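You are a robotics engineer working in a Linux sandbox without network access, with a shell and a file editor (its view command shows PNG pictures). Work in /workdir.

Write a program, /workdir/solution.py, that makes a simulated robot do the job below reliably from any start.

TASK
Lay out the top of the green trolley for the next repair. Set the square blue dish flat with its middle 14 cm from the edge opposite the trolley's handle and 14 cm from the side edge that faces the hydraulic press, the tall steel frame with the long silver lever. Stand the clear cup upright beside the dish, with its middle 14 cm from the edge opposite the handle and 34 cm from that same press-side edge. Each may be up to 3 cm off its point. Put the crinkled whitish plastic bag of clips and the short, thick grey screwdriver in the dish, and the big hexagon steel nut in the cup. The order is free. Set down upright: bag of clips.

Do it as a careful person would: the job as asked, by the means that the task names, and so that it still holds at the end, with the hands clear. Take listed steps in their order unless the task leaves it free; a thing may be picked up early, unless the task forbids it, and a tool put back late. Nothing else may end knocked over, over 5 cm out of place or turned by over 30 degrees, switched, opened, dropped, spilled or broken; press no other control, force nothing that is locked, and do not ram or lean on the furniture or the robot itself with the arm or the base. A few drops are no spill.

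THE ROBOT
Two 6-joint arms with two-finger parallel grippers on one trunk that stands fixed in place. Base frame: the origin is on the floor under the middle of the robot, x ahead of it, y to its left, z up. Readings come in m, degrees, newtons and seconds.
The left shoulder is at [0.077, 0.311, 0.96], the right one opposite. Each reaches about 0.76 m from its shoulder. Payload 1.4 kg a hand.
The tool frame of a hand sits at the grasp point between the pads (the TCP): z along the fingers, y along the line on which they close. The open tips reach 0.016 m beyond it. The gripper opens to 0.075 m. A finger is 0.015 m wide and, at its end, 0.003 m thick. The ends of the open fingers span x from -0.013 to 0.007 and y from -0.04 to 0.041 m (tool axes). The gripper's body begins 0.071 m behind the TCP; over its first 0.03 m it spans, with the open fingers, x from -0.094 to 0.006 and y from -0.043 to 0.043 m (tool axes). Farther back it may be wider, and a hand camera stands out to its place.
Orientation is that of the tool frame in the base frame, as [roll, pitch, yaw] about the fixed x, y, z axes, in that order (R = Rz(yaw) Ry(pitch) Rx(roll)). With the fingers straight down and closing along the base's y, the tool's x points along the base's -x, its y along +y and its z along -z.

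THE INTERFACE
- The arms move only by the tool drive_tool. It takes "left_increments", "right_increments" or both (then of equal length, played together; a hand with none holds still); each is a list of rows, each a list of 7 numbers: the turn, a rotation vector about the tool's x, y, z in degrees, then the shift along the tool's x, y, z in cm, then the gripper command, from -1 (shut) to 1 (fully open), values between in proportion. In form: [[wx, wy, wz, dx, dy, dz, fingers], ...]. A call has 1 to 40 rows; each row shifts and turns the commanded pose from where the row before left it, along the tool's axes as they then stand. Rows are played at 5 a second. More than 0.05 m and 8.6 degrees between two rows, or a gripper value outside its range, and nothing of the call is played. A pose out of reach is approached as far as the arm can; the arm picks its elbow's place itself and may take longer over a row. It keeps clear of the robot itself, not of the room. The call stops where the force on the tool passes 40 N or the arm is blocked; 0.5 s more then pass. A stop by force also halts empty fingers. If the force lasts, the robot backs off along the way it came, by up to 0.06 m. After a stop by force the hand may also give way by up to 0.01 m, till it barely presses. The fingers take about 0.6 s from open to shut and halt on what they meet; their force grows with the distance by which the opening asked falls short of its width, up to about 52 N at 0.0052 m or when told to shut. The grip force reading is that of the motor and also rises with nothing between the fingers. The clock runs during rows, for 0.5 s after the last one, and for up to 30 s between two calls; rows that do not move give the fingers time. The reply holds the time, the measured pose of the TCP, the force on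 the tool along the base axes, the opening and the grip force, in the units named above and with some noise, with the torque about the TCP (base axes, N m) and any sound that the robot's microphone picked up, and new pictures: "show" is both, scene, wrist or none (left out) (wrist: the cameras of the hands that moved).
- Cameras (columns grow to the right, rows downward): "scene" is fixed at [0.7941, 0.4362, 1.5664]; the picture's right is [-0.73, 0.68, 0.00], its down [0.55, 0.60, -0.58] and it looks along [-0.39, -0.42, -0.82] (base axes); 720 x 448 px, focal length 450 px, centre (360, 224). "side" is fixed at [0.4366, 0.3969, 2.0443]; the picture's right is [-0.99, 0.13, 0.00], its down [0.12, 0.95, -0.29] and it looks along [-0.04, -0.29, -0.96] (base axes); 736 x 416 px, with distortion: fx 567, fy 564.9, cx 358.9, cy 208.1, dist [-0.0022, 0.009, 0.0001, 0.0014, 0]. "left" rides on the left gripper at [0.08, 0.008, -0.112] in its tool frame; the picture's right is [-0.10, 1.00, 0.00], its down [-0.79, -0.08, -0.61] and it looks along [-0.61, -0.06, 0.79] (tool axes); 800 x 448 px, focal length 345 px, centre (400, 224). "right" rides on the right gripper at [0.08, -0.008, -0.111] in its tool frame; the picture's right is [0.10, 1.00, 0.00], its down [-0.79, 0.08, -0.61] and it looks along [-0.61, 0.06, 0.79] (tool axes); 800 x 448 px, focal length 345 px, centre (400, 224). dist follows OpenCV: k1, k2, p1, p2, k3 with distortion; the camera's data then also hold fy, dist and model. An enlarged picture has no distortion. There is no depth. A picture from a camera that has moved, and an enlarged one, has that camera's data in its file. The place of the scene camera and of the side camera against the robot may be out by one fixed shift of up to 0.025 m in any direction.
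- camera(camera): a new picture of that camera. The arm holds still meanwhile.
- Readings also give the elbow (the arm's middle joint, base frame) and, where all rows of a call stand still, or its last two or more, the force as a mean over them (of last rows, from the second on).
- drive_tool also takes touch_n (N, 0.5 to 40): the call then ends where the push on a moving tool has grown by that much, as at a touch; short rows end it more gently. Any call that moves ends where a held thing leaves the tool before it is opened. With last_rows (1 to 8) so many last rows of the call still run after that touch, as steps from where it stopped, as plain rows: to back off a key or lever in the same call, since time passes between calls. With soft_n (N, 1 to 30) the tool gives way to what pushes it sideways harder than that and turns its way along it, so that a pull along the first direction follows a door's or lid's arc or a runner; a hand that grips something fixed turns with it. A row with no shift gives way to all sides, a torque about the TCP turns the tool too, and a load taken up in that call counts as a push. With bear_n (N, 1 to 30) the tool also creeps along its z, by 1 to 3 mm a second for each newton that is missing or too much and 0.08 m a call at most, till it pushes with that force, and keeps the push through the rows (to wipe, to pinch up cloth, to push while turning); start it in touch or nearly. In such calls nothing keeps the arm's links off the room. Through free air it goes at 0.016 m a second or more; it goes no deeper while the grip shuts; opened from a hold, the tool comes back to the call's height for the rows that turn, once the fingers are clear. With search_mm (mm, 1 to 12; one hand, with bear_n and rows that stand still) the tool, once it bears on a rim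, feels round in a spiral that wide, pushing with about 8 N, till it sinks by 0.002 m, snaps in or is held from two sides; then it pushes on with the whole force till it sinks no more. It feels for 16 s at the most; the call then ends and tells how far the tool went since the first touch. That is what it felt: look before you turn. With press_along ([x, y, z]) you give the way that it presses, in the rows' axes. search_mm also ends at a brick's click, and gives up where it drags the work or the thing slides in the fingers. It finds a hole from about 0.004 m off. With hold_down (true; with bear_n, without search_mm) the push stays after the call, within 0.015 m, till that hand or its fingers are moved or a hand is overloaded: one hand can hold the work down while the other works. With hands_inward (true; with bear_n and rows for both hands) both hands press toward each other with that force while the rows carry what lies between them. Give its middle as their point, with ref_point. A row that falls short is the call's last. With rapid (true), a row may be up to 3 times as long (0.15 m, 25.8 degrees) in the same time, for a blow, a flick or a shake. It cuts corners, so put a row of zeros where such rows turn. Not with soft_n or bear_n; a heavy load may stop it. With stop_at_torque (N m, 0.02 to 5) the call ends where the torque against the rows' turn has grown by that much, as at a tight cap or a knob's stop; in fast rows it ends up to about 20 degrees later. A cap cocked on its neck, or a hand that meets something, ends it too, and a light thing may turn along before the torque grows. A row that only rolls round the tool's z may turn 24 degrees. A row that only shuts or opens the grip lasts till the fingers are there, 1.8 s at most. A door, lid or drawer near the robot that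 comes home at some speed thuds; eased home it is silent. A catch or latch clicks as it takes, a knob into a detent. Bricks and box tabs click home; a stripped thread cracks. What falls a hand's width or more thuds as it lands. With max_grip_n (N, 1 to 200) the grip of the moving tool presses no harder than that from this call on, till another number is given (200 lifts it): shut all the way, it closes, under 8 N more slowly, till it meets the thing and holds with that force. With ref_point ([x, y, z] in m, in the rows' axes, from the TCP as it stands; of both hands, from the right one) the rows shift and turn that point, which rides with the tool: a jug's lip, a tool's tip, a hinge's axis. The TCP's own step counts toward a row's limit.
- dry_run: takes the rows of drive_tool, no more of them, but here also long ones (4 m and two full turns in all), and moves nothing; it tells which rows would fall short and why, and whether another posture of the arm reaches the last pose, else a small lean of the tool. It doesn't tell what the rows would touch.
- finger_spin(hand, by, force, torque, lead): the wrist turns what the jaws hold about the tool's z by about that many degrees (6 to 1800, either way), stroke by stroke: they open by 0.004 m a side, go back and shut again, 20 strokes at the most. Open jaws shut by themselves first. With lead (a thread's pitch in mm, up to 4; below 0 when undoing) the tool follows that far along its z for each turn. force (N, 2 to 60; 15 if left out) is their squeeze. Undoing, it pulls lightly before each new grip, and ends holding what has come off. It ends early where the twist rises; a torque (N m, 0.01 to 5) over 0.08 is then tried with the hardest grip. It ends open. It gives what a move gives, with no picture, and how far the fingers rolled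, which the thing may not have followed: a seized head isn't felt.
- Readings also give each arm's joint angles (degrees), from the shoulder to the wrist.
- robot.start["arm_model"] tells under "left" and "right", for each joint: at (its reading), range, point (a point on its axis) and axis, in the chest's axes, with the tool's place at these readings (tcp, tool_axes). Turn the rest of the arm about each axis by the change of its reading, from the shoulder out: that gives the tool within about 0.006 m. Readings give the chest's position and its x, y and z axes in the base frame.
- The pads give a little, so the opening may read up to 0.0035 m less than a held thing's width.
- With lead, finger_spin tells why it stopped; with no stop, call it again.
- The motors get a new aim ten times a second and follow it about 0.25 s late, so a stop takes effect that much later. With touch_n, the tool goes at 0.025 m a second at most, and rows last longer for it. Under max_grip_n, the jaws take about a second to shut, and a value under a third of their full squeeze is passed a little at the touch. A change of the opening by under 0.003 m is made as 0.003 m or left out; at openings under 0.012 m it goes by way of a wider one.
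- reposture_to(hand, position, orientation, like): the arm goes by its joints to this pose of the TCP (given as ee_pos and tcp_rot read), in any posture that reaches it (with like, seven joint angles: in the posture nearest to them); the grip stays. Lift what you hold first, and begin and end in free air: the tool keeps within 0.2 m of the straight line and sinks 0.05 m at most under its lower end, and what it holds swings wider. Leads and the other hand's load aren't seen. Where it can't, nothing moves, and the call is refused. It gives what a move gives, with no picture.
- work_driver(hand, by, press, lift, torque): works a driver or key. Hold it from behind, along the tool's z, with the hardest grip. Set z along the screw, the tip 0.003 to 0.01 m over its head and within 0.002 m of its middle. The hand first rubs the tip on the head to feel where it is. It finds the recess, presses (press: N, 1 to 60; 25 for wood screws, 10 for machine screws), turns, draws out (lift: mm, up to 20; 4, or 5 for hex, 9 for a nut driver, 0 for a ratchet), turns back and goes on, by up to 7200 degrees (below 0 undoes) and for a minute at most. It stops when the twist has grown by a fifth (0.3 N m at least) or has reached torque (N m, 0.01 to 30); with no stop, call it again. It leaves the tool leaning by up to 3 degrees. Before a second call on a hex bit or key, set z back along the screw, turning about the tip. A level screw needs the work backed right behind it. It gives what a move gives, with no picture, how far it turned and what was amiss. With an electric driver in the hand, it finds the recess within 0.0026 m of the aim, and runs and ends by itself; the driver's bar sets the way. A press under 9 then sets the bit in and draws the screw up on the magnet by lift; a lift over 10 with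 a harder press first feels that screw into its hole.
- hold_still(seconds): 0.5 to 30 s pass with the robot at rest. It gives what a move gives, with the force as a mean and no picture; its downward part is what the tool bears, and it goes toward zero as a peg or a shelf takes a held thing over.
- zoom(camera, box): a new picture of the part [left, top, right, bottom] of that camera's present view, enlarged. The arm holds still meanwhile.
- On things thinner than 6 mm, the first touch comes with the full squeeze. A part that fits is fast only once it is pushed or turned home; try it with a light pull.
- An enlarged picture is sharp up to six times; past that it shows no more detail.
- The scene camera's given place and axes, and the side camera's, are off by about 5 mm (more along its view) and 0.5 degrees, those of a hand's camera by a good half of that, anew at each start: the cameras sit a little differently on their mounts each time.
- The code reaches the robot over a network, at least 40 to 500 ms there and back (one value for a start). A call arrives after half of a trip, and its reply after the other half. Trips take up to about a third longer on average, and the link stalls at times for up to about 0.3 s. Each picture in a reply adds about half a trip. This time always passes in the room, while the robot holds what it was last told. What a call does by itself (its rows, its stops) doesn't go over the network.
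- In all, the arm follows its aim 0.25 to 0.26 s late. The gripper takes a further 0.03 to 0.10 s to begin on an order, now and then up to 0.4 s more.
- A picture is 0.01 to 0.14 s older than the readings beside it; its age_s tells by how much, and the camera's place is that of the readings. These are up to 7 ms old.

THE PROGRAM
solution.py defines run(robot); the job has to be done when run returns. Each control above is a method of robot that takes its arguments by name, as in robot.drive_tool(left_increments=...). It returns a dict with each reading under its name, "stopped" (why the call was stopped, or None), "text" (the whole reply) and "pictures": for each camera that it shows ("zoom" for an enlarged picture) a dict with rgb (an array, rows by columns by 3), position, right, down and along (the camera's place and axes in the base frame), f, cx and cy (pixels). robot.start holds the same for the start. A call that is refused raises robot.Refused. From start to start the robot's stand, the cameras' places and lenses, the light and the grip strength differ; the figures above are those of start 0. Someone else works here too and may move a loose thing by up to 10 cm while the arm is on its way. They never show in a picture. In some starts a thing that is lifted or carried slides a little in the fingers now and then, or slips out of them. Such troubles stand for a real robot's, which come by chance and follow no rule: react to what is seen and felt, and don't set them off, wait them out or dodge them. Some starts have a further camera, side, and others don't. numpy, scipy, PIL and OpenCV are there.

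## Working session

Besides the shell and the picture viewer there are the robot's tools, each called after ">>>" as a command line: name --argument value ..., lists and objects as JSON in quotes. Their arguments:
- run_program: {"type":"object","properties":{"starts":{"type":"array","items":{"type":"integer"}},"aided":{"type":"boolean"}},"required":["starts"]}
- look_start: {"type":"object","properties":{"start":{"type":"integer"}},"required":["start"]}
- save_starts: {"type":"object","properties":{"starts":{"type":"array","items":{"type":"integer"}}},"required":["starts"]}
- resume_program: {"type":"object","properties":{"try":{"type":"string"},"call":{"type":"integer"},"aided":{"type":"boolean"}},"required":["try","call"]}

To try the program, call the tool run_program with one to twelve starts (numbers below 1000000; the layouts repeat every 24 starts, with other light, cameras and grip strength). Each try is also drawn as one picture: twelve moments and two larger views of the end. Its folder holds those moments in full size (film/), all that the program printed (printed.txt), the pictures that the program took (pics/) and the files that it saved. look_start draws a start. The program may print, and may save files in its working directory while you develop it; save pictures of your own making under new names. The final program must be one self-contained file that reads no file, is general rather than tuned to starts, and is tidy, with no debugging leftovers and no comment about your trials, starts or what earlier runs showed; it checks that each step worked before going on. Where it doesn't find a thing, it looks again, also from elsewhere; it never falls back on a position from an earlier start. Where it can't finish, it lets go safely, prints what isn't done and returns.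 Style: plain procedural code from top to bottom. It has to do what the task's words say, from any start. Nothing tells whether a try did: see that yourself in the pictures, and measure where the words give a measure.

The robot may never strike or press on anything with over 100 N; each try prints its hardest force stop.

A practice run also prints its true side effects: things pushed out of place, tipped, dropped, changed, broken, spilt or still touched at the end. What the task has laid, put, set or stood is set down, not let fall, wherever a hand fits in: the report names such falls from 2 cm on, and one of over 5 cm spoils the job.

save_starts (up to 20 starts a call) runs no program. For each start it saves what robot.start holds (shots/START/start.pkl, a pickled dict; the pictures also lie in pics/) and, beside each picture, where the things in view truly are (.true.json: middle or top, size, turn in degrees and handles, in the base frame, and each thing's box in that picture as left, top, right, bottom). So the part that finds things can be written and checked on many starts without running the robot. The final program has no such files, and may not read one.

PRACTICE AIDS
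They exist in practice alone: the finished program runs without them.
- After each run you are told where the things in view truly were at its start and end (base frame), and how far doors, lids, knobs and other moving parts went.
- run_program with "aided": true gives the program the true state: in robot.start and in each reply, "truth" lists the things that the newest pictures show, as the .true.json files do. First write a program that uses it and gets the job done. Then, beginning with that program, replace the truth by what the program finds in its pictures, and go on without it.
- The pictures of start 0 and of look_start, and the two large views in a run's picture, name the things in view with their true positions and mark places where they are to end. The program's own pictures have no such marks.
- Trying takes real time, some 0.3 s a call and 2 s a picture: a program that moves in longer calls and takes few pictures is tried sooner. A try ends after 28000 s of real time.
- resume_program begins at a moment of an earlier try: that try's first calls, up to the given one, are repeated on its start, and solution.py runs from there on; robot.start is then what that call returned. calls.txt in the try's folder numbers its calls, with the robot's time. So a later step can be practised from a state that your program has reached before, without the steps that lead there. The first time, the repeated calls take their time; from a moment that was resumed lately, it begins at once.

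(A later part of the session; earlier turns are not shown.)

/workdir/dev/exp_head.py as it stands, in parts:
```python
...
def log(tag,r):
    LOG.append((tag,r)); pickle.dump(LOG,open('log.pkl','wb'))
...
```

>>> run_program --starts '[0,1,6,8,9,11,14,22]' --aided true

```text
start 0: the program ran to its end; ended at 27 s after 18 calls; force stops 0; side effects: none; picture: runs/005_start0/film.png
truly, at the start (base frame, m): weight tray middle [0.6, 0.17, 0.737], turned 0.0 degrees; tool trolley top tray top [0.515, 0.035, 0.725], turned 0.0 degrees; bag of clips middle [0.449, -0.101, 0.778], turned 90.0 degrees; weight tray top [0.6, 0.17, 0.728], turned 0.0 degrees; mixing cup middle [0.55, -0.03, 0.775], turned 0.0 degrees; nut middle [0.34, -0.1, 0.738], turned 0.0 degrees; stubby screwdriver middle [0.432, -0.178, 0.743], turned 4.0 degrees; open carton middle [0.645, -0.175, 0.792], turned 2.0 degrees; worn brake pad middle [0.645, -0.179, 0.751], turned 2.0 degrees; hydraulic press pump lever middle [0.656, 0.352, 0.87], turned to -0.0 degrees (shut 0.0, open 20.0)
truly, at the end (base frame, m): weight tray middle [0.6, 0.17, 0.737], turned 0.0 degrees; tool trolley top tray top [0.515, 0.035, 0.725], turned 0.0 degrees; bag of clips middle [0.456, -0.082, 0.778], turned 69.0 degrees; weight tray top [0.6, 0.17, 0.728], turned 0.0 degrees; mixing cup middle [0.55, -0.03, 0.775], turned 0.0 degrees; nut middle [0.34, -0.1, 0.738], turned 0.0 degrees; stubby screwdriver middle [0.432, -0.178, 0.743], turned 4.0 degrees; hydraulic press pump lever middle [0.656, 0.352, 0.87], turned to -0.0 degrees (shut 0.0, open 20.0); open carton middle [0.645, -0.175, 0.792], turned 2.0 degrees; worn brake pad middle [0.645, -0.179, 0.751], turned 2.0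 degrees
truly, parts that move: hydraulic press pump lever turns from 0 (shut) to 20 (open) degrees: -0 at the start, -0 to -0 on the way, -0 at the end; hydraulic press release knob turns from 0 (shut) to 90 (open) degrees: 0 at the start, 0 to 0 on the way, 0 at the end
  0.985] err mm [ 2.2  1.4 -1.4] deg [-0.1 -0.3  0.1] F [3.0, 1.9, 1.4] gap 0.0749 0.1 None []
     [('weight tr', [0.6, 0.17, 0.737], 0.0), ('bag of cl', [0.456, -0.082, 0.778], 69.0), ('mixing cu', [0.55, -0.03, 0.775], 0.0), ('nut', [0.34, -0.1, 0.738], 0.0), ('stubby sc', [0.432, -0.178, 0.743], 4.0), ('open cart', [0.645, -0.175, 0.792], 2.0)]
left t 18.0 cmd [0.315 0.235 0.945] err mm [-3.3  1.   0.8] deg [0.1 0.5 0.1] F [-4.2, 1.8, -2.5] gap 0.0749 0.1 None []
     [('weight tr', [0.6, 0.17, 0.737], 0.0), ('bag of cl', [0.456, -0.082, 0.778], 69.0), ('mixing cu', [0.55, -0.03, 0.775], 0.0), ('nut', [0.34, -0.1, 0.738], 0.0), ('stubby sc', [0.432, -0.178, 0.743], 4.0), ('open cart', [0.645, -0.175, 0.792], 2.0)]
left t 20.1 cmd [0.455 0.165 0.845] err mm [-1.1  2.5  2.5] deg [ 0.2 -0.1  0.8] F [-7.7, 3.5, -0.3] gap 0.0749 0.0 None []
     [('weight tr', [0.6, 0.17, 0.737], 0.0), ('bag of cl', [0.456, -0.082, 0.778], 69.0), ('mixing cu', [0.55, -0.03, 0.775], 0.0), ('nut', [0.34, -0.1, 0.738], 0.0), ('stubby sc', [0.432, -0.178, 0.743], 4.0), ('open cart', [0.645, -0.175, 0.792], 2.0)]
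left t 21.7 cmd [0.485 0.165 0.785] err mm [ 0.4 -0.3  3.3] deg [ 0.2 -0.3  0.2] F [-6.4, 1.5, -0.3] gap 0.0749 0.0 None []
     [('weight tr', [0.6, 0.17, 0.737], 0.0), ('bag of cl', [0.456, -0.082, 0.778], 69.0), ('mixing cu', [0.55, -0.03, 0.775], 0.0), ('nut', [0.34, -0.1, 0.738], 0.0), ('stubby sc', [0.432, -0.178, 0.743], 4.0), ('open cart', [0.645, -0.175, 0.792], 2.0), ('gear oil ', [0.335, 0.205, 0.423], -50.0)]
left t 23.6 cmd [0.315 0.165 0.775] err mm [ 1.3 -0.5 -1.5] deg [-0.   0.7  0. ] F [5.1, -1.4, -1.5] gap 0.0749 0.0 None []
     [('weight tr', [0.6, 0.17, 0.737], 0.0), ('bag of cl', [0.456, -0.082, 0.778], 69.0), ('mixing cu', [0.55, -0.03, 0.775], 0.0), ('nut', [0.34, -0.1, 0.738], 0.0), ('stubby sc', [0.432, -0.178, 0.743], 4.0), ('gear oil ', [0.335, 0.205, 0.423], -50.0), ('open cart', [0.645, -0.175, 0.792], 2.0)]
left t 26.4 cmd [0.265 0.285 0.985] err mm [-0.8 -2.  -3.1] deg [-0.3  0.7 -0.4] F [-0.4, -1.0, -3.4] gap 0.0749 0.0 None []
     [('weight tr', [0.6, 0.17, 0.737], 0.0), ('bag of cl', [0.456, -0.082, 0.778], 69.0), ('mixing cu', [0.55, -0.03, 0.775], 0.0), ('nut', [0.34, -0.1, 0.738], 0.0), ('stubby sc', [0.432, -0.178, 0.743], 4.0), ('open cart', [0.645, -0.175, 0.792], 2.0)]
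[133, 112, 526, 448] 1.33 times; it has an f, cx and cy of its own (448, 720, 3)
[180, 92, 443, 368] 1.50 times; it has an f, cx and cy of its own (416, 736, 3)

start 1: the program ran to its end; ended at 30 s after 18 calls; force stops 0; side effects: none; picture: runs/005_start1/film.png
truly, at the start (base frame, m): weight tray middle [0.65, 0.12, 0.737], turned 0.0 degrees; tool trolley top tray top [0.565, -0.015, 0.725], turned 0.0 degrees; bag of clips middle [0.499, -0.151, 0.778], turned 90.0 degrees; weight tray top [0.65, 0.12, 0.728], turned 0.0 degrees; mixing cup middle [0.6, -0.08, 0.775], turned 0.0 degrees; nut middle [0.39, -0.15, 0.738], turned 0.0 degrees; stubby screwdriver middle [0.482, -0.228, 0.743], turned 4.0 degrees
truly, at the end (base frame, m): weight tray middle [0.65, 0.12, 0.737], turned 0.0 degrees; tool trolley top tray top [0.565, -0.015, 0.725], turned 0.0 degrees; bag of clips middle [0.499, -0.151, 0.778], turned 90.0 degrees; weight tray top [0.65, 0.12, 0.728], turned 0.0 degrees; mixing cup middle [0.6, -0.08, 0.775], turned 0.0 degrees; nut middle [0.39, -0.15, 0.738], turned 0.0 degrees; stubby screwdriver middle [0.482, -0.228, 0.743], turned 4.0 degrees; hydraulic press pump lever middle [0.706, 0.302, 0.87], turned to -0.0 degrees (shut 0.0, open 20.0); open carton middle [0.695, -0.225, 0.792], turned 2.0 degrees; worn brake pad middle [0.695, -0.229, 0.751], turned 2.0 degrees
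truly, parts that move: hydraulic press pump lever turns from 0 (shut) to 20 (open) degrees: -0 at the start, -0 to -0 on the way, -0 at the end; hydraulic press release knob turns from 0 (shut) to 90 (open) degrees: 0 at the start, 0 to 0 on the way, 0 at the end
  0.985] err mm [ 3.8  2.4 -0.6] deg [ 0.1 -0.3  0. ] F [3.0, 1.0, 1.3] gap 0.075 0.0 None []
     [('weight tr', [0.65, 0.12, 0.737], 0.0), ('bag of cl', [0.499, -0.151, 0.778], 90.0), ('mixing cu', [0.6, -0.08, 0.775], 0.0), ('nut', [0.39, -0.15, 0.738], 0.0), ('stubby sc', [0.482, -0.228, 0.743], 4.0), ('open cart', [0.695, -0.225, 0.792], 2.0)]
left t 20.1 cmd [0.365 0.185 0.945] err mm [-4.   1.7  1.9] deg [ 0.1  0.3 -0.2] F [-5.7, 1.9, -1.5] gap 0.075 0.1 None []
     [('weight tr', [0.65, 0.12, 0.737], 0.0), ('bag of cl', [0.499, -0.151, 0.778], 90.0), ('mixing cu', [0.6, -0.08, 0.775], 0.0), ('nut', [0.39, -0.15, 0.738], 0.0), ('stubby sc', [0.482, -0.228, 0.743], 4.0), ('open cart', [0.695, -0.225, 0.792], 2.0)]
left t 22.3 cmd [0.505 0.115 0.845] err mm [-1.8  3.5  2.6] deg [0.3 0.2 0.6] F [1.9, -1.2, -0.5] gap 0.075 0.0 None []
     [('weight tr', [0.65, 0.12, 0.737], 0.0), ('bag of cl', [0.499, -0.151, 0.778], 90.0), ('mixing cu', [0.6, -0.08, 0.775], 0.0), ('nut', [0.39, -0.15, 0.738], 0.0), ('stubby sc', [0.482, -0.228, 0.743], 4.0), ('open cart', [0.695, -0.225, 0.792], 2.0)]
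left t 24.1 cmd [0.535 0.115 0.785] err mm [ 0.  -0.7  3.5] deg [ 0.4 -0.5  0.1] F [-13.9, 4.1, -0.2] gap 0.075 0.0 None []
     [('weight tr', [0.65, 0.12, 0.737], 0.0), ('bag of cl', [0.499, -0.151, 0.778], 90.0), ('mixing cu', [0.6, -0.08, 0.775], 0.0), ('nut', [0.39, -0.15, 0.738], 0.0), ('stubby sc', [0.482, -0.228, 0.743], 4.0), ('open cart', [0.695, -0.225, 0.792], 2.0), ('gear oil ', [0.385, 0.155, 0.423], -50.0)]
left t 26.1 cmd [0.365 0.115 0.775] err mm [ 1.5  0.7 -1.6] deg [ 0.1  0.5 -0. ] F [6.0, -3.0, -1.5] gap 0.075 0.1 None []
     [('weight tr', [0.65, 0.12, 0.737], 0.0), ('bag of cl', [0.499, -0.151, 0.778], 90.0), ('mixing cu', [0.6, -0.08, 0.775], 0.0), ('nut', [0.39, -0.15, 0.738], 0.0), ('stubby sc', [0.482, -0.228, 0.743], 4.0), ('gear oil ', [0.385, 0.155, 0.423], -50.0), ('open cart', [0.695, -0.225, 0.792], 2.0)]
left t 29.1 cmd [0.315 0.235 0.985] err mm [-0.9 -1.6 -2. ] deg [ 0.1  0.9 -0.3] F [-3.1, 0.0, -3.1] gap 0.075 0.2 None []
     [('weight tr', [0.65, 0.12, 0.737], 0.0), ('bag of cl', [0.499, -0.151, 0.778], 90.0), ('mixing cu', [0.6, -0.08, 0.775], 0.0), ('nut', [0.39, -0.15, 0.738], 0.0), ('stubby sc', [0.482, -0.228, 0.743], 4.0), ('open cart', [0.695, -0.225, 0.792], 2.0)]
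[164, 143, 514, 446] 1.48 times; it has an f, cx and cy of its own (448, 720, 3)
[138, 93, 466, 409] 1.31 times; it has an f, cx and cy of its own (416, 736, 3)

start 6: the program ran to its end; ended at 26 s after 18 calls; force stops 0; side effects: none; picture: runs/005_start6/film.png
truly, at the start (base frame, m): weight tray middle [0.6, 0.17, 0.737], turned 0.0 degrees; tool trolley top tray top [0.515, 0.035, 0.725], turned 0.0 degrees; bag of clips middle [0.449, -0.101, 0.778], turned 90.0 degrees; weight tray top [0.6, 0.17, 0.728], turned 0.0 degrees; mixing cup middle [0.55, -0.03, 0.775], turned 0.0 degrees; nut middle [0.34, -0.1, 0.738], turned 0.0 degrees; stubby screwdriver middle [0.432, -0.178, 0.743], turned 4.0 degrees; hydraulic press pump lever middle [0.656, 0.352, 0.87], turned to -0.0 degrees (shut 0.0, open 20.0); open carton middle [0.645, -0.175, 0.792], turned 2.0 degrees; worn brake pad middle [0.645, -0.179, 0.751], turned 2.0 degrees
truly, at the end (base frame, m): weight tray middle [0.6, 0.17, 0.737], turned 0.0 degrees; tool trolley top tray top [0.515, 0.035, 0.725], turned 0.0 degrees; bag of clips middle [0.449, -0.101, 0.778], turned 90.0 degrees; weight tray top [0.6, 0.17, 0.728], turned 0.0 degrees; mixing cup middle [0.55, -0.03, 0.775], turned 0.0 degrees; nut middle [0.34, -0.1, 0.738], turned 0.0 degrees; stubby screwdriver middle [0.432, -0.178, 0.743], turned 4.0 degrees; hydraulic press pump lever middle [0.656, 0.352, 0.87], turned to -0.0 degrees (shut 0.0, open 20.0); open carton middle [0.645, -0.175, 0.792], turned 2.0 degrees; worn brake pad middle [0.645, -0.179, 0.751], turned 2.0 degrees
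truly, parts that move: hydraulic press pump lever turns from 0 (shut) to 20 (open) degrees: -0 at the start, -0 to -0 on the way, -0 at the end; hydraulic press release knob turns from 0 (shut) to 90 (open) degrees: 0 at the start, 0 to 0 on the way, 0 at the end
215  0.985] err mm [ 2.3  1.8 -0.6] deg [-0.3 -0.2 -0. ] F [2.5, 2.6, 1.2] gap 0.0751 0.1 None []
     [('weight tr', [0.6, 0.17, 0.737], 0.0), ('bag of cl', [0.449, -0.101, 0.778], 90.0), ('mixing cu', [0.55, -0.03, 0.775], 0.0), ('nut', [0.34, -0.1, 0.738], 0.0), ('stubby sc', [0.432, -0.178, 0.743], 4.0), ('open cart', [0.645, -0.175, 0.792], 2.0)]
left t 17.7 cmd [0.315 0.235 0.945] err mm [-2.9  0.2 -0.5] deg [-0.1  0.4 -0.2] F [-5.3, 0.9, -1.7] gap 0.0751 0.2 None []
     [('weight tr', [0.6, 0.17, 0.737], 0.0), ('bag of cl', [0.449, -0.101, 0.778], 90.0), ('mixing cu', [0.55, -0.03, 0.775], 0.0), ('nut', [0.34, -0.1, 0.738], 0.0), ('stubby sc', [0.432, -0.178, 0.743], 4.0), ('open cart', [0.645, -0.175, 0.792], 2.0)]
left t 19.8 cmd [0.455 0.165 0.845] err mm [-2.6  2.7  1.5] deg [0.4 0.1 0.9] F [-8.3, 2.8, -0.1] gap 0.0751 0.1 None []
     [('weight tr', [0.6, 0.17, 0.737], 0.0), ('bag of cl', [0.449, -0.101, 0.778], 90.0), ('mixing cu', [0.55, -0.03, 0.775], 0.0), ('nut', [0.34, -0.1, 0.738], 0.0), ('stubby sc', [0.432, -0.178, 0.743], 4.0), ('open cart', [0.645, -0.175, 0.792], 2.0)]
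left t 21.4 cmd [0.485 0.165 0.785] err mm [-0.2 -0.1  3.3] deg [ 0.2 -0.3  0.3] F [-7.3, 1.4, -0.3] gap 0.0751 0.0 None []
     [('weight tr', [0.6, 0.17, 0.737], 0.0), ('bag of cl', [0.449, -0.101, 0.778], 90.0), ('mixing cu', [0.55, -0.03, 0.775], 0.0), ('nut', [0.34, -0.1, 0.738], 0.0), ('stubby sc', [0.432, -0.178, 0.743], 4.0), ('open cart', [0.645, -0.175, 0.792], 2.0), ('gear oil ', [0.335, 0.205, 0.423], -50.0)]
left t 23.3 cmd [0.315 0.165 0.775] err mm [ 0.6 -0.5 -1.3] deg [-0.1  0.5 -0.1] F [5.3, -2.3, -2.2] gap 0.0751 0.1 None []
     [('weight tr', [0.6, 0.17, 0.737], 0.0), ('bag of cl', [0.449, -0.101, 0.778], 90.0), ('mixing cu', [0.55, -0.03, 0.775], 0.0), ('nut', [0.34, -0.1, 0.738], 0.0), ('stubby sc', [0.432, -0.178, 0.743], 4.0), ('gear oil ', [0.335, 0.205, 0.423], -50.0), ('open cart', [0.645, -0.175, 0.792], 2.0)]
left t 26.1 cmd [0.265 0.285 0.985] err mm [-0.8 -1.4 -2.9] deg [-0.1  0.8 -0.4] F [0.3, -0.2, -2.9] gap 0.0751 0.0 None []
     [('weight tr', [0.6, 0.17, 0.737], 0.0), ('bag of cl', [0.449, -0.101, 0.778], 90.0), ('mixing cu', [0.55, -0.03, 0.775], 0.0), ('nut', [0.34, -0.1, 0.738], 0.0), ('stubby sc', [0.432, -0.178, 0.743], 4.0), ('open cart', [0.645, -0.175, 0.792], 2.0)]
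[76, 121, 469, 448] 1.37 times; it has an f, cx and cy of its own (448, 720, 3)
[143, 0, 488, 320] 1.29 times; it has an f, cx and cy of its own (416, 736, 3)

start 8: the program ran to its end; ended at 27 s after 18 calls; force stops 0; side effects: none; picture: runs/005_start8/film.png
truly, at the start (base frame, m): weight tray middle [0.6, 0.12, 0.737], turned 0.0 degrees; tool trolley top tray top [0.515, -0.015, 0.725], turned 0.0 degrees; bag of clips middle [0.449, -0.151, 0.778], turned 90.0 degrees; weight tray top [0.6, 0.12, 0.728], turned 0.0 degrees; mixing cup middle [0.55, -0.08, 0.775], turned 0.0 degrees; nut middle [0.34, -0.15, 0.738], turned 0.0 degrees; stubby screwdriver middle [0.432, -0.228, 0.743], turned 4.0 degrees; hydraulic press pump lever middle [0.656, 0.302, 0.87], turned to -0.0 degrees (shut 0.0, open 20.0); open carton middle [0.645, -0.225, 0.792], turned 2.0 degrees; worn brake pad middle [0.645, -0.229, 0.751], turned 2.0 degrees
truly, at the end (base frame, m): weight tray middle [0.6, 0.12, 0.737], turned 0.0 degrees; tool trolley top tray top [0.515, -0.015, 0.725], turned 0.0 degrees; bag of clips middle [0.449, -0.151, 0.778], turned 90.0 degrees; weight tray top [0.6, 0.12, 0.728], turned 0.0 degrees; mixing cup middle [0.55, -0.08, 0.775], turned 0.0 degrees; nut middle [0.34, -0.15, 0.738], turned 0.0 degrees; stubby screwdriver middle [0.432, -0.228, 0.743], turned 4.0 degrees; hydraulic press pump lever middle [0.656, 0.302, 0.87], turned to -0.0 degrees (shut 0.0, open 20.0); open carton middle [0.645, -0.225, 0.792], turned 2.0 degrees; worn brake pad middle [0.645, -0.229, 0.751], turned 2.0 degrees
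truly, parts that move: hydraulic press pump lever turns from 0 (shut) to 20 (open) degrees: -0 at the start, -0 to -0 on the way, -0 at the end
65  0.985] err mm [ 3.4  1.8 -0.6] deg [0.2 0.  0.1] F [4.1, 0.6, 0.6] gap 0.075 0.0 None []
     [('weight tr', [0.6, 0.12, 0.737], 0.0), ('bag of cl', [0.449, -0.151, 0.778], 90.0), ('mixing cu', [0.55, -0.08, 0.775], 0.0), ('nut', [0.34, -0.15, 0.738], 0.0), ('stubby sc', [0.432, -0.228, 0.743], 4.0), ('open cart', [0.645, -0.225, 0.792], 2.0)]
left t 17.9 cmd [0.315 0.185 0.945] err mm [-2.3  2.4 -1.8] deg [-0.1  0.   0.2] F [-5.0, 4.0, -2.3] gap 0.075 0.2 None []
     [('weight tr', [0.6, 0.12, 0.737], 0.0), ('bag of cl', [0.449, -0.151, 0.778], 90.0), ('mixing cu', [0.55, -0.08, 0.775], 0.0), ('nut', [0.34, -0.15, 0.738], 0.0), ('stubby sc', [0.432, -0.228, 0.743], 4.0), ('open cart', [0.645, -0.225, 0.792], 2.0)]
left t 19.9 cmd [0.455 0.115 0.845] err mm [-1.1  3.6  3. ] deg [ 0.4 -0.   0.8] F [-8.6, 3.0, -0.3] gap 0.075 0.0 None []
     [('weight tr', [0.6, 0.12, 0.737], 0.0), ('bag of cl', [0.449, -0.151, 0.778], 90.0), ('mixing cu', [0.55, -0.08, 0.775], 0.0), ('nut', [0.34, -0.15, 0.738], 0.0), ('stubby sc', [0.432, -0.228, 0.743], 4.0), ('open cart', [0.645, -0.225, 0.792], 2.0)]
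left t 21.6 cmd [0.485 0.115 0.785] err mm [-1.3 -0.4  2.3] deg [ 0.3 -0.3  0.1] F [-4.5, 2.0, 1.2] gap 0.075 0.0 None []
     [('weight tr', [0.6, 0.12, 0.737], 0.0), ('bag of cl', [0.449, -0.151, 0.778], 90.0), ('mixing cu', [0.55, -0.08, 0.775], 0.0), ('nut', [0.34, -0.15, 0.738], 0.0), ('stubby sc', [0.432, -0.228, 0.743], 4.0), ('open cart', [0.645, -0.225, 0.792], 2.0), ('gear oil ', [0.335, 0.155, 0.423], -50.0)]
left t 23.4 cmd [0.315 0.115 0.775] err mm [-0.3  1.6 -2.4] deg [ 0.1  0.7 -0.1] F [4.2, -1.8, -1.1] gap 0.075 0.0 None []
     [('weight tr', [0.6, 0.12, 0.737], 0.0), ('bag of cl', [0.449, -0.151, 0.778], 90.0), ('mixing cu', [0.55, -0.08, 0.775], 0.0), ('nut', [0.34, -0.15, 0.738], 0.0), ('stubby sc', [0.432, -0.228, 0.743], 4.0), ('gear oil ', [0.335, 0.155, 0.423], -50.0), ('open cart', [0.645, -0.225, 0.792], 2.0)]
left t 26.2 cmd [0.265 0.235 0.985] err mm [-0.9 -1.6 -3.7] deg [-0.3  1.1 -0.6] F [-0.6, -1.7, -1.9] gap 0.075 0.1 None []
     [('weight tr', [0.6, 0.12, 0.737], 0.0), ('bag of cl', [0.449, -0.151, 0.778], 90.0), ('mixing cu', [0.55, -0.08, 0.775], 0.0), ('nut', [0.34, -0.15, 0.738], 0.0), ('stubby sc', [0.432, -0.228, 0.743], 4.0), ('open cart', [0.645, -0.225, 0.792], 2.0)]
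[74, 114, 685, 448] 1.18 times; it has an f, cx and cy of its own (448, 720, 3)
[144, 78, 477, 415] 1.23 times; it has an f, cx and cy of its own (416, 736, 3)

start 9: the program ran to its end; ended at 33 s after 18 calls; force stops 0; side effects: none; picture: runs/005_start9/film.png
truly, at the start (base frame, m): weight tray middle [0.6, 0.17, 0.737], turned 0.0 degrees; tool trolley top tray top [0.515, 0.035, 0.725], turned 0.0 degrees; bag of clips middle [0.449, -0.101, 0.778], turned 90.0 degrees; weight tray top [0.6, 0.17, 0.728], turned 0.0 degrees; mixing cup middle [0.55, -0.03, 0.775], turned 0.0 degrees; nut middle [0.34, -0.1, 0.738], turned 0.0 degrees; stubby screwdriver middle [0.432, -0.178, 0.743], turned 4.0 degrees; hydraulic press pump lever middle [0.656, 0.352, 0.87], turned to -0.0 degrees (shut 0.0, open 20.0); open carton middle [0.645, -0.175, 0.792], turned 2.0 degrees; worn brake pad middle [0.645, -0.179, 0.751], turned 2.0 degrees
truly, at the end (base frame, m): weight tray middle [0.6, 0.17, 0.737], turned 0.0 degrees; tool trolley top tray top [0.515, 0.035, 0.725], turned 0.0 degrees; bag of clips middle [0.449, -0.101, 0.778], turned 90.0 degrees; weight tray top [0.6, 0.17, 0.728], turned 0.0 degrees; mixing cup middle [0.55, -0.03, 0.775], turned 0.0 degrees; nut middle [0.34, -0.1, 0.738], turned 0.0 degrees; stubby screwdriver middle [0.432, -0.178, 0.743], turned 4.0 degrees; hydraulic press pump lever middle [0.656, 0.352, 0.87], turned to -0.0 degrees (shut 0.0, open 20.0); open carton middle [0.645, -0.175, 0.792], turned 2.0 degrees; worn brake pad middle [0.645, -0.179, 0.751], turned 2.0 degrees
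truly, parts that move: hydraulic press pump lever turns from 0 (shut) to 20 (open) degrees: -0 at the start, -0 to -0 on the way, -0 at the end; hydraulic press release knob turns from 0 (shut) to 90 (open) degrees: 0 at the start, 0 to 0 on the way, 0 at the end
0.985] err mm [ 3.6 -0.6 -0.4] deg [-0.3 -0.5 -0.1] F [3.4, 2.2, 2.0] gap 0.0749 0.0 None []
     [('weight tr', [0.6, 0.17, 0.737], 0.0), ('bag of cl', [0.449, -0.101, 0.778], 90.0), ('mixing cu', [0.55, -0.03, 0.775], 0.0), ('nut', [0.34, -0.1, 0.738], 0.0), ('stubby sc', [0.432, -0.178, 0.743], 4.0), ('open cart', [0.645, -0.175, 0.792], 2.0)]
left t 21.9 cmd [0.315 0.235 0.945] err mm [-2.9  1.4  0.7] deg [-0.   0.2  0. ] F [-5.2, 2.3, -1.7] gap 0.0749 0.1 None []
     [('weight tr', [0.6, 0.17, 0.737], 0.0), ('bag of cl', [0.449, -0.101, 0.778], 90.0), ('mixing cu', [0.55, -0.03, 0.775], 0.0), ('nut', [0.34, -0.1, 0.738], 0.0), ('stubby sc', [0.432, -0.178, 0.743], 4.0), ('open cart', [0.645, -0.175, 0.792], 2.0)]
left t 24.4 cmd [0.455 0.165 0.845] err mm [-0.5  0.9  4.2] deg [ 0.  -0.   0.7] F [-9.6, 2.5, -0.1] gap 0.0749 0.1 None []
     [('weight tr', [0.6, 0.17, 0.737], 0.0), ('bag of cl', [0.449, -0.101, 0.778], 90.0), ('mixing cu', [0.55, -0.03, 0.775], 0.0), ('nut', [0.34, -0.1, 0.738], 0.0), ('stubby sc', [0.432, -0.178, 0.743], 4.0), ('open cart', [0.645, -0.175, 0.792], 2.0)]
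left t 26.4 cmd [0.485 0.165 0.785] err mm [ 0.6 -0.5  4.5] deg [-0.  -0.5  0.1] F [-5.5, 2.3, 0.8] gap 0.0749 0.1 None []
     [('weight tr', [0.6, 0.17, 0.737], 0.0), ('bag of cl', [0.449, -0.101, 0.778], 90.0), ('mixing cu', [0.55, -0.03, 0.775], 0.0), ('nut', [0.34, -0.1, 0.738], 0.0), ('stubby sc', [0.432, -0.178, 0.743], 4.0), ('open cart', [0.645, -0.175, 0.792], 2.0), ('gear oil ', [0.335, 0.205, 0.423], -50.0)]
left t 28.6 cmd [0.315 0.165 0.775] err mm [ 3.  -1.7 -3.5] deg [-0.2  0.7 -0.1] F [4.2, -1.7, -1.7] gap 0.0749 0.2 None []
     [('weight tr', [0.6, 0.17, 0.737], 0.0), ('bag of cl', [0.449, -0.101, 0.778], 90.0), ('mixing cu', [0.55, -0.03, 0.775], 0.0), ('nut', [0.34, -0.1, 0.738], 0.0), ('stubby sc', [0.432, -0.178, 0.743], 4.0), ('gear oil ', [0.335, 0.205, 0.423], -50.0), ('open cart', [0.645, -0.175, 0.792], 2.0)]
left t 31.9 cmd [0.265 0.285 0.985] err mm [-1.1 -1.6 -3. ] deg [-0.   0.9 -0.4] F [-0.2, -1.0, -1.7] gap 0.0749 0.0 None []
     [('weight tr', [0.6, 0.17, 0.737], 0.0), ('bag of cl', [0.449, -0.101, 0.778], 90.0), ('mixing cu', [0.55, -0.03, 0.775], 0.0), ('nut', [0.34, -0.1, 0.738], 0.0), ('stubby sc', [0.432, -0.178, 0.743], 4.0), ('open cart', [0.645, -0.175, 0.792], 2.0)]
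[93, 131, 509, 448] 1.41 times; it has an f, cx and cy of its own (448, 720, 3)
[177, 102, 500, 407] 1.36 times; it has an f, cx and cy of its own (416, 736, 3)

start 11: the program ran to its end; ended at 26 s after 18 calls; force stops 0; side effects: none; picture: runs/005_start11/film.png
truly, at the start (base frame, m): weight tray middle [0.6, 0.12, 0.737], turned 0.0 degrees; tool trolley top tray top [0.515, -0.015, 0.725], turned 0.0 degrees; bag of clips middle [0.449, -0.151, 0.778], turned 90.0 degrees; weight tray top [0.6, 0.12, 0.728], turned 0.0 degrees; mixing cup middle [0.55, -0.08, 0.775], turned 0.0 degrees; nut middle [0.34, -0.15, 0.738], turned 0.0 degrees; stubby screwdriver middle [0.432, -0.228, 0.743], turned 4.0 degrees; hydraulic press pump lever middle [0.656, 0.302, 0.87], turned to -0.0 degrees (shut 0.0, open 20.0)
truly, at the end (base frame, m): weight tray middle [0.6, 0.12, 0.737], turned 0.0 degrees; tool trolley top tray top [0.515, -0.015, 0.725], turned 0.0 degrees; bag of clips middle [0.449, -0.151, 0.778], turned 90.0 degrees; weight tray top [0.6, 0.12, 0.728], turned 0.0 degrees; mixing cup middle [0.55, -0.08, 0.775], turned 0.0 degrees; nut middle [0.34, -0.15, 0.738], turned 0.0 degrees; stubby screwdriver middle [0.432, -0.228, 0.743], turned 4.0 degrees; hydraulic press pump lever middle [0.656, 0.302, 0.87], turned to -0.0 degrees (shut 0.0, open 20.0); open carton middle [0.645, -0.225, 0.792], turned 2.0 degrees; worn brake pad middle [0.645, -0.229, 0.751], turned 2.0 degrees
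truly, parts that move: hydraulic press pump lever turns from 0 (shut) to 20 (open) degrees: -0 at the start, -0 to -0 on the way, -0 at the end; hydraulic press release knob turns from 0 (shut) to 90 (open) degrees: 0 at the start, 0 to 0 on the way, 0 at the end
5  0.985] err mm [ 1.8  1.6 -0.2] deg [ 0.1 -0.2 -0.1] F [2.5, 2.4, 0.7] gap 0.075 0.1 None []
     [('weight tr', [0.6, 0.12, 0.737], 0.0), ('bag of cl', [0.449, -0.151, 0.778], 90.0), ('mixing cu', [0.55, -0.08, 0.775], 0.0), ('nut', [0.34, -0.15, 0.738], 0.0), ('stubby sc', [0.432, -0.228, 0.743], 4.0), ('open cart', [0.645, -0.225, 0.792], 2.0)]
left t 17.6 cmd [0.315 0.185 0.945] err mm [-2.   1.8  0.4] deg [-0.2  0.1 -0. ] F [-5.9, 3.4, -2.4] gap 0.075 0.1 None []
     [('weight tr', [0.6, 0.12, 0.737], 0.0), ('bag of cl', [0.449, -0.151, 0.778], 90.0), ('mixing cu', [0.55, -0.08, 0.775], 0.0), ('nut', [0.34, -0.15, 0.738], 0.0), ('stubby sc', [0.432, -0.228, 0.743], 4.0), ('open cart', [0.645, -0.225, 0.792], 2.0)]
left t 19.6 cmd [0.455 0.115 0.845] err mm [-1.7  2.5  2.8] deg [ 0.4 -0.2  0.7] F [-7.5, 4.5, 0.4] gap 0.075 0.0 None []
     [('weight tr', [0.6, 0.12, 0.737], 0.0), ('bag of cl', [0.449, -0.151, 0.778], 90.0), ('mixing cu', [0.55, -0.08, 0.775], 0.0), ('nut', [0.34, -0.15, 0.738], 0.0), ('stubby sc', [0.432, -0.228, 0.743], 4.0), ('open cart', [0.645, -0.225, 0.792], 2.0)]
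left t 21.4 cmd [0.485 0.115 0.785] err mm [-0.6 -0.1  2.6] deg [ 0.2 -0.2  0.1] F [-8.8, 2.4, 0.7] gap 0.075 0.0 None []
     [('weight tr', [0.6, 0.12, 0.737], 0.0), ('bag of cl', [0.449, -0.151, 0.778], 90.0), ('mixing cu', [0.55, -0.08, 0.775], 0.0), ('nut', [0.34, -0.15, 0.738], 0.0), ('stubby sc', [0.432, -0.228, 0.743], 4.0), ('open cart', [0.645, -0.225, 0.792], 2.0), ('gear oil ', [0.335, 0.155, 0.423], -50.0)]
left t 23.2 cmd [0.315 0.115 0.775] err mm [-0.3  0.4 -2.7] deg [ 0.2  0.9 -0.2] F [3.5, -2.1, -1.6] gap 0.075 0.1 None []
     [('weight tr', [0.6, 0.12, 0.737], 0.0), ('bag of cl', [0.449, -0.151, 0.778], 90.0), ('mixing cu', [0.55, -0.08, 0.775], 0.0), ('nut', [0.34, -0.15, 0.738], 0.0), ('stubby sc', [0.432, -0.228, 0.743], 4.0), ('gear oil ', [0.335, 0.155, 0.423], -50.0), ('open cart', [0.645, -0.225, 0.792], 2.0)]
left t 26.0 cmd [0.265 0.235 0.985] err mm [-1.2 -1.5 -3.6] deg [ 0.   0.6 -0.5] F [-3.2, 0.1, -3.3] gap 0.075 0.1 None []
     [('weight tr', [0.6, 0.12, 0.737], 0.0), ('bag of cl', [0.449, -0.151, 0.778], 90.0), ('mixing cu', [0.55, -0.08, 0.775], 0.0), ('nut', [0.34, -0.15, 0.738], 0.0), ('stubby sc', [0.432, -0.228, 0.743], 4.0), ('open cart', [0.645, -0.225, 0.792], 2.0)]
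[108, 74, 709, 448] 1.20 times; it has an f, cx and cy of its own (448, 720, 3)
[164, 77, 499, 415] 1.23 times; it has an f, cx and cy of its own (416, 736, 3)

start 14: the program ran to its end; ended at 31 s after 18 calls; force stops 0; side effects: none; picture: runs/005_start14/film.png
truly, at the start (base frame, m): weight tray middle [0.65, 0.12, 0.737], turned 0.0 degrees; tool trolley top tray top [0.565, -0.015, 0.725], turned 0.0 degrees; bag of clips middle [0.499, -0.151, 0.778], turned 90.0 degrees; weight tray top [0.65, 0.12, 0.728], turned 0.0 degrees; mixing cup middle [0.6, -0.08, 0.775], turned 0.0 degrees; nut middle [0.39, -0.15, 0.738], turned 0.0 degrees; stubby screwdriver middle [0.482, -0.228, 0.743], turned 4.0 degrees
truly, at the end (base frame, m): weight tray middle [0.65, 0.12, 0.737], turned 0.0 degrees; tool trolley top tray top [0.565, -0.015, 0.725], turned 0.0 degrees; bag of clips middle [0.499, -0.151, 0.778], turned 90.0 degrees; weight tray top [0.65, 0.12, 0.728], turned 0.0 degrees; mixing cup middle [0.6, -0.08, 0.775], turned 0.0 degrees; nut middle [0.39, -0.15, 0.738], turned 0.0 degrees; stubby screwdriver middle [0.482, -0.228, 0.743], turned 4.0 degrees; hydraulic press pump lever middle [0.706, 0.302, 0.87], turned to -0.0 degrees (shut 0.0, open 20.0); open carton middle [0.695, -0.225, 0.792], turned 2.0 degrees; worn brake pad middle [0.695, -0.229, 0.751], turned 2.0 degrees
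truly, parts that move: hydraulic press pump lever turns from 0 (shut) to 20 (open) degrees: -0 at the start, -0 to -0 on the way, -0 at the end; hydraulic press release knob turns from 0 (shut) to 90 (open) degrees: 0 at the start, 0 to 0 on the way, 0 at the end
 -0.265  0.985] err mm [ 2.   2.1 -1.4] deg [0.1 0.1 0.1] F [4.1, 0.7, 1.2] gap 0.075 0.0 None []
     [('weight tr', [0.65, 0.12, 0.737], 0.0), ('bag of cl', [0.499, -0.151, 0.778], 90.0), ('mixing cu', [0.6, -0.08, 0.775], 0.0), ('nut', [0.39, -0.15, 0.738], 0.0), ('stubby sc', [0.482, -0.228, 0.743], 4.0), ('open cart', [0.695, -0.225, 0.792], 2.0)]
left t 20.8 cmd [0.365 0.185 0.945] err mm [-2.8  1.4  0.9] deg [-0.2  0.2  0. ] F [-6.1, 2.3, -1.6] gap 0.075 0.0 None []
     [('weight tr', [0.65, 0.12, 0.737], 0.0), ('bag of cl', [0.499, -0.151, 0.778], 90.0), ('mixing cu', [0.6, -0.08, 0.775], 0.0), ('nut', [0.39, -0.15, 0.738], 0.0), ('stubby sc', [0.482, -0.228, 0.743], 4.0), ('open cart', [0.695, -0.225, 0.792], 2.0)]
left t 23.1 cmd [0.505 0.115 0.845] err mm [-2.2  2.5  2.8] deg [0.4 0.3 0.8] F [-9.3, 2.5, -0.9] gap 0.075 0.0 None []
     [('weight tr', [0.65, 0.12, 0.737], 0.0), ('bag of cl', [0.499, -0.151, 0.778], 90.0), ('mixing cu', [0.6, -0.08, 0.775], 0.0), ('nut', [0.39, -0.15, 0.738], 0.0), ('stubby sc', [0.482, -0.228, 0.743], 4.0), ('open cart', [0.695, -0.225, 0.792], 2.0)]
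left t 24.9 cmd [0.535 0.115 0.785] err mm [ 0.  -1.9  3.4] deg [ 0.1 -0.5  0.3] F [-8.8, 2.5, -0.6] gap 0.075 0.1 None []
     [('weight tr', [0.65, 0.12, 0.737], 0.0), ('bag of cl', [0.499, -0.151, 0.778], 90.0), ('mixing cu', [0.6, -0.08, 0.775], 0.0), ('nut', [0.39, -0.15, 0.738], 0.0), ('stubby sc', [0.482, -0.228, 0.743], 4.0), ('open cart', [0.695, -0.225, 0.792], 2.0), ('gear oil ', [0.385, 0.155, 0.423], -50.0)]
left t 27.0 cmd [0.365 0.115 0.775] err mm [-0.5  0.4 -2.3] deg [ 0.1  0.6 -0.2] F [6.4, -2.4, -3.1] gap 0.075 0.1 None []
     [('weight tr', [0.65, 0.12, 0.737], 0.0), ('bag of cl', [0.499, -0.151, 0.778], 90.0), ('mixing cu', [0.6, -0.08, 0.775], 0.0), ('nut', [0.39, -0.15, 0.738], 0.0), ('stubby sc', [0.482, -0.228, 0.743], 4.0), ('gear oil ', [0.385, 0.155, 0.423], -50.0), ('open cart', [0.695, -0.225, 0.792], 2.0)]
left t 30.1 cmd [0.315 0.235 0.985] err mm [-0.1 -1.6 -3.9] deg [-0.2  0.8 -0.5] F [1.4, -0.5, -2.0] gap 0.075 0.3 None []
     [('weight tr', [0.65, 0.12, 0.737], 0.0), ('bag of cl', [0.499, -0.151, 0.778], 90.0), ('mixing cu', [0.6, -0.08, 0.775], 0.0), ('nut', [0.39, -0.15, 0.738], 0.0), ('stubby sc', [0.482, -0.228, 0.743], 4.0), ('open cart', [0.695, -0.225, 0.792], 2.0)]
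[0, 166, 560, 448] 1.29 times; it has an f, cx and cy of its own (448, 720, 3)
[72, 75, 463, 416] 1.21 times; it has an f, cx and cy of its own (416, 736, 3)

start 22: the program ran to its end; ended at 38 s after 18 calls; force stops 0; side effects: none; picture: runs/005_start22/film.png
truly, at the start (base frame, m): weight tray middle [0.6, 0.12, 0.737], turned 0.0 degrees; tool trolley top tray top [0.515, -0.015, 0.725], turned 0.0 degrees; bag of clips middle [0.449, -0.151, 0.778], turned 90.0 degrees; weight tray top [0.6, 0.12, 0.728], turned 0.0 degrees; mixing cup middle [0.55, -0.08, 0.775], turned 0.0 degrees; nut middle [0.34, -0.15, 0.738], turned 0.0 degrees; stubby screwdriver middle [0.432, -0.228, 0.743], turned 4.0 degrees; hydraulic press pump lever middle [0.656, 0.302, 0.87], turned to -0.0 degrees (shut 0.0, open 20.0); open carton middle [0.645, -0.225, 0.792], turned 2.0 degrees; worn brake pad middle [0.645, -0.229, 0.751], turned 2.0 degrees
truly, at the end (base frame, m): weight tray middle [0.6, 0.12, 0.737], turned 0.0 degrees; tool trolley top tray top [0.515, -0.015, 0.725], turned 0.0 degrees; bag of clips middle [0.449, -0.151, 0.778], turned 90.0 degrees; weight tray top [0.6, 0.12, 0.728], turned 0.0 degrees; mixing cup middle [0.55, -0.08, 0.775], turned 0.0 degrees; nut middle [0.34, -0.15, 0.738], turned 0.0 degrees; stubby screwdriver middle [0.432, -0.228, 0.743], turned 4.0 degrees; hydraulic press pump lever middle [0.656, 0.302, 0.87], turned to -0.0 degrees (shut 0.0, open 20.0); open carton middle [0.645, -0.225, 0.792], turned 2.0 degrees; worn brake pad middle [0.645, -0.229, 0.751], turned 2.0 degrees
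truly, parts that move: hydraulic press pump lever turns from 0 (shut) to 20 (open) degrees: -0 at the start, -0 to -0 on the way, -0 at the end; hydraulic press release knob turns from 0 (shut) to 90 (open) degrees: 0 at the start, 0 to 0 on the way, 0 at the end
 0.985] err mm [3.1 1.3 0.3] deg [ 0.1 -0.5 -0.3] F [3.8, 1.2, 2.5] gap 0.0749 0.1 None []
     [('weight tr', [0.6, 0.12, 0.737], 0.0), ('bag of cl', [0.449, -0.151, 0.778], 90.0), ('mixing cu', [0.55, -0.08, 0.775], 0.0), ('nut', [0.34, -0.15, 0.738], 0.0), ('stubby sc', [0.432, -0.228, 0.743], 4.0), ('open cart', [0.645, -0.225, 0.792], 2.0)]
left t 25.1 cmd [0.315 0.185 0.945] err mm [-3.   1.1  0.4] deg [ 0.1  0.1 -0.1] F [-4.2, 1.9, -1.8] gap 0.0749 0.0 None []
     [('weight tr', [0.6, 0.12, 0.737], 0.0), ('bag of cl', [0.449, -0.151, 0.778], 90.0), ('mixing cu', [0.55, -0.08, 0.775], 0.0), ('nut', [0.34, -0.15, 0.738], 0.0), ('stubby sc', [0.432, -0.228, 0.743], 4.0), ('open cart', [0.645, -0.225, 0.792], 2.0)]
left t 27.7 cmd [0.455 0.115 0.845] err mm [-1.3  2.1  3. ] deg [0.5 0.1 0.5] F [-0.2, 0.4, -0.5] gap 0.0749 0.0 None []
     [('weight tr', [0.6, 0.12, 0.737], 0.0), ('bag of cl', [0.449, -0.151, 0.778], 90.0), ('mixing cu', [0.55, -0.08, 0.775], 0.0), ('nut', [0.34, -0.15, 0.738], 0.0), ('stubby sc', [0.432, -0.228, 0.743], 4.0), ('open cart', [0.645, -0.225, 0.792], 2.0)]
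left t 30.0 cmd [0.485 0.115 0.785] err mm [ 0.4 -2.1  3.3] deg [ 0.2 -0.4  0.1] F [-2.5, 1.6, -0.7] gap 0.0749 0.0 None []
     [('weight tr', [0.6, 0.12, 0.737], 0.0), ('bag of cl', [0.449, -0.151, 0.778], 90.0), ('mixing cu', [0.55, -0.08, 0.775], 0.0), ('nut', [0.34, -0.15, 0.738], 0.0), ('stubby sc', [0.432, -0.228, 0.743], 4.0), ('open cart', [0.645, -0.225, 0.792], 2.0), ('gear oil ', [0.335, 0.155, 0.423], -50.0)]
left t 32.4 cmd [0.315 0.115 0.775] err mm [ 0.6 -1.6 -3.2] deg [ 0.1  0.8 -0.1] F [3.3, -1.6, -0.7] gap 0.0749 0.0 None []
     [('weight tr', [0.6, 0.12, 0.737], 0.0), ('bag of cl', [0.449, -0.151, 0.778], 90.0), ('mixing cu', [0.55, -0.08, 0.775], 0.0), ('nut', [0.34, -0.15, 0.738], 0.0), ('stubby sc', [0.432, -0.228, 0.743], 4.0), ('gear oil ', [0.335, 0.155, 0.423], -50.0), ('open cart', [0.645, -0.225, 0.792], 2.0)]
left t 35.8 cmd [0.265 0.235 0.985] err mm [-1.5 -1.  -3.2] deg [ 0.   1.2 -0.3] F [0.4, -1.2, -2.4] gap 0.0749 0.0 None []
     [('weight tr', [0.6, 0.12, 0.737], 0.0), ('bag of cl', [0.449, -0.151, 0.778], 90.0), ('mixing cu', [0.55, -0.08, 0.775], 0.0), ('nut', [0.34, -0.15, 0.738], 0.0), ('stubby sc', [0.432, -0.228, 0.743], 4.0), ('open cart', [0.645, -0.225, 0.792], 2.0)]
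[127, 77, 464, 363] 1.57 times; it has an f, cx and cy of its own (448, 720, 3)
[149, 69, 489, 409] 1.22 times; it has an f, cx and cy of its own (416, 736, 3)
```

```bash
mkdir -p /workdir/src; cd /workdir; cat > dev/prof.py <<'E'
import pickle,cv2,numpy as np,sys,glob
ims=[]
for st in (0,6,8,11,14,22):
    L=pickle.load(open(f'runs/005_start{st}/log.pkl','rb'))
    for k in (1,2):
        c=L[k][1]['pictures']['zoom']; r=c['rgb']
        l=np.log(cv2.GaussianBlur(r.astype(np.float32),(0,0),0.8)+6)
        a=l[...,1]-l[...,0]; b=l[...,1]-l[...,2]
        im=np.zeros((448,736,3),np.uint8); im[:r.shape[0],:r.shape[1]]=r
        if k==1: ims.append(im)
        if k==1 and 0: ims.append(np.clip(np.dstack([a*300+128,b*300,b*300]),0,255).astype(np.uint8))
cv2.imwrite('dev/t.png',np.vstack([np.hstack(ims[i:i+2]) for i in range(0,6,2)])[...,::-1])
E
python3 dev/prof.py
```

```text
(no output)
```

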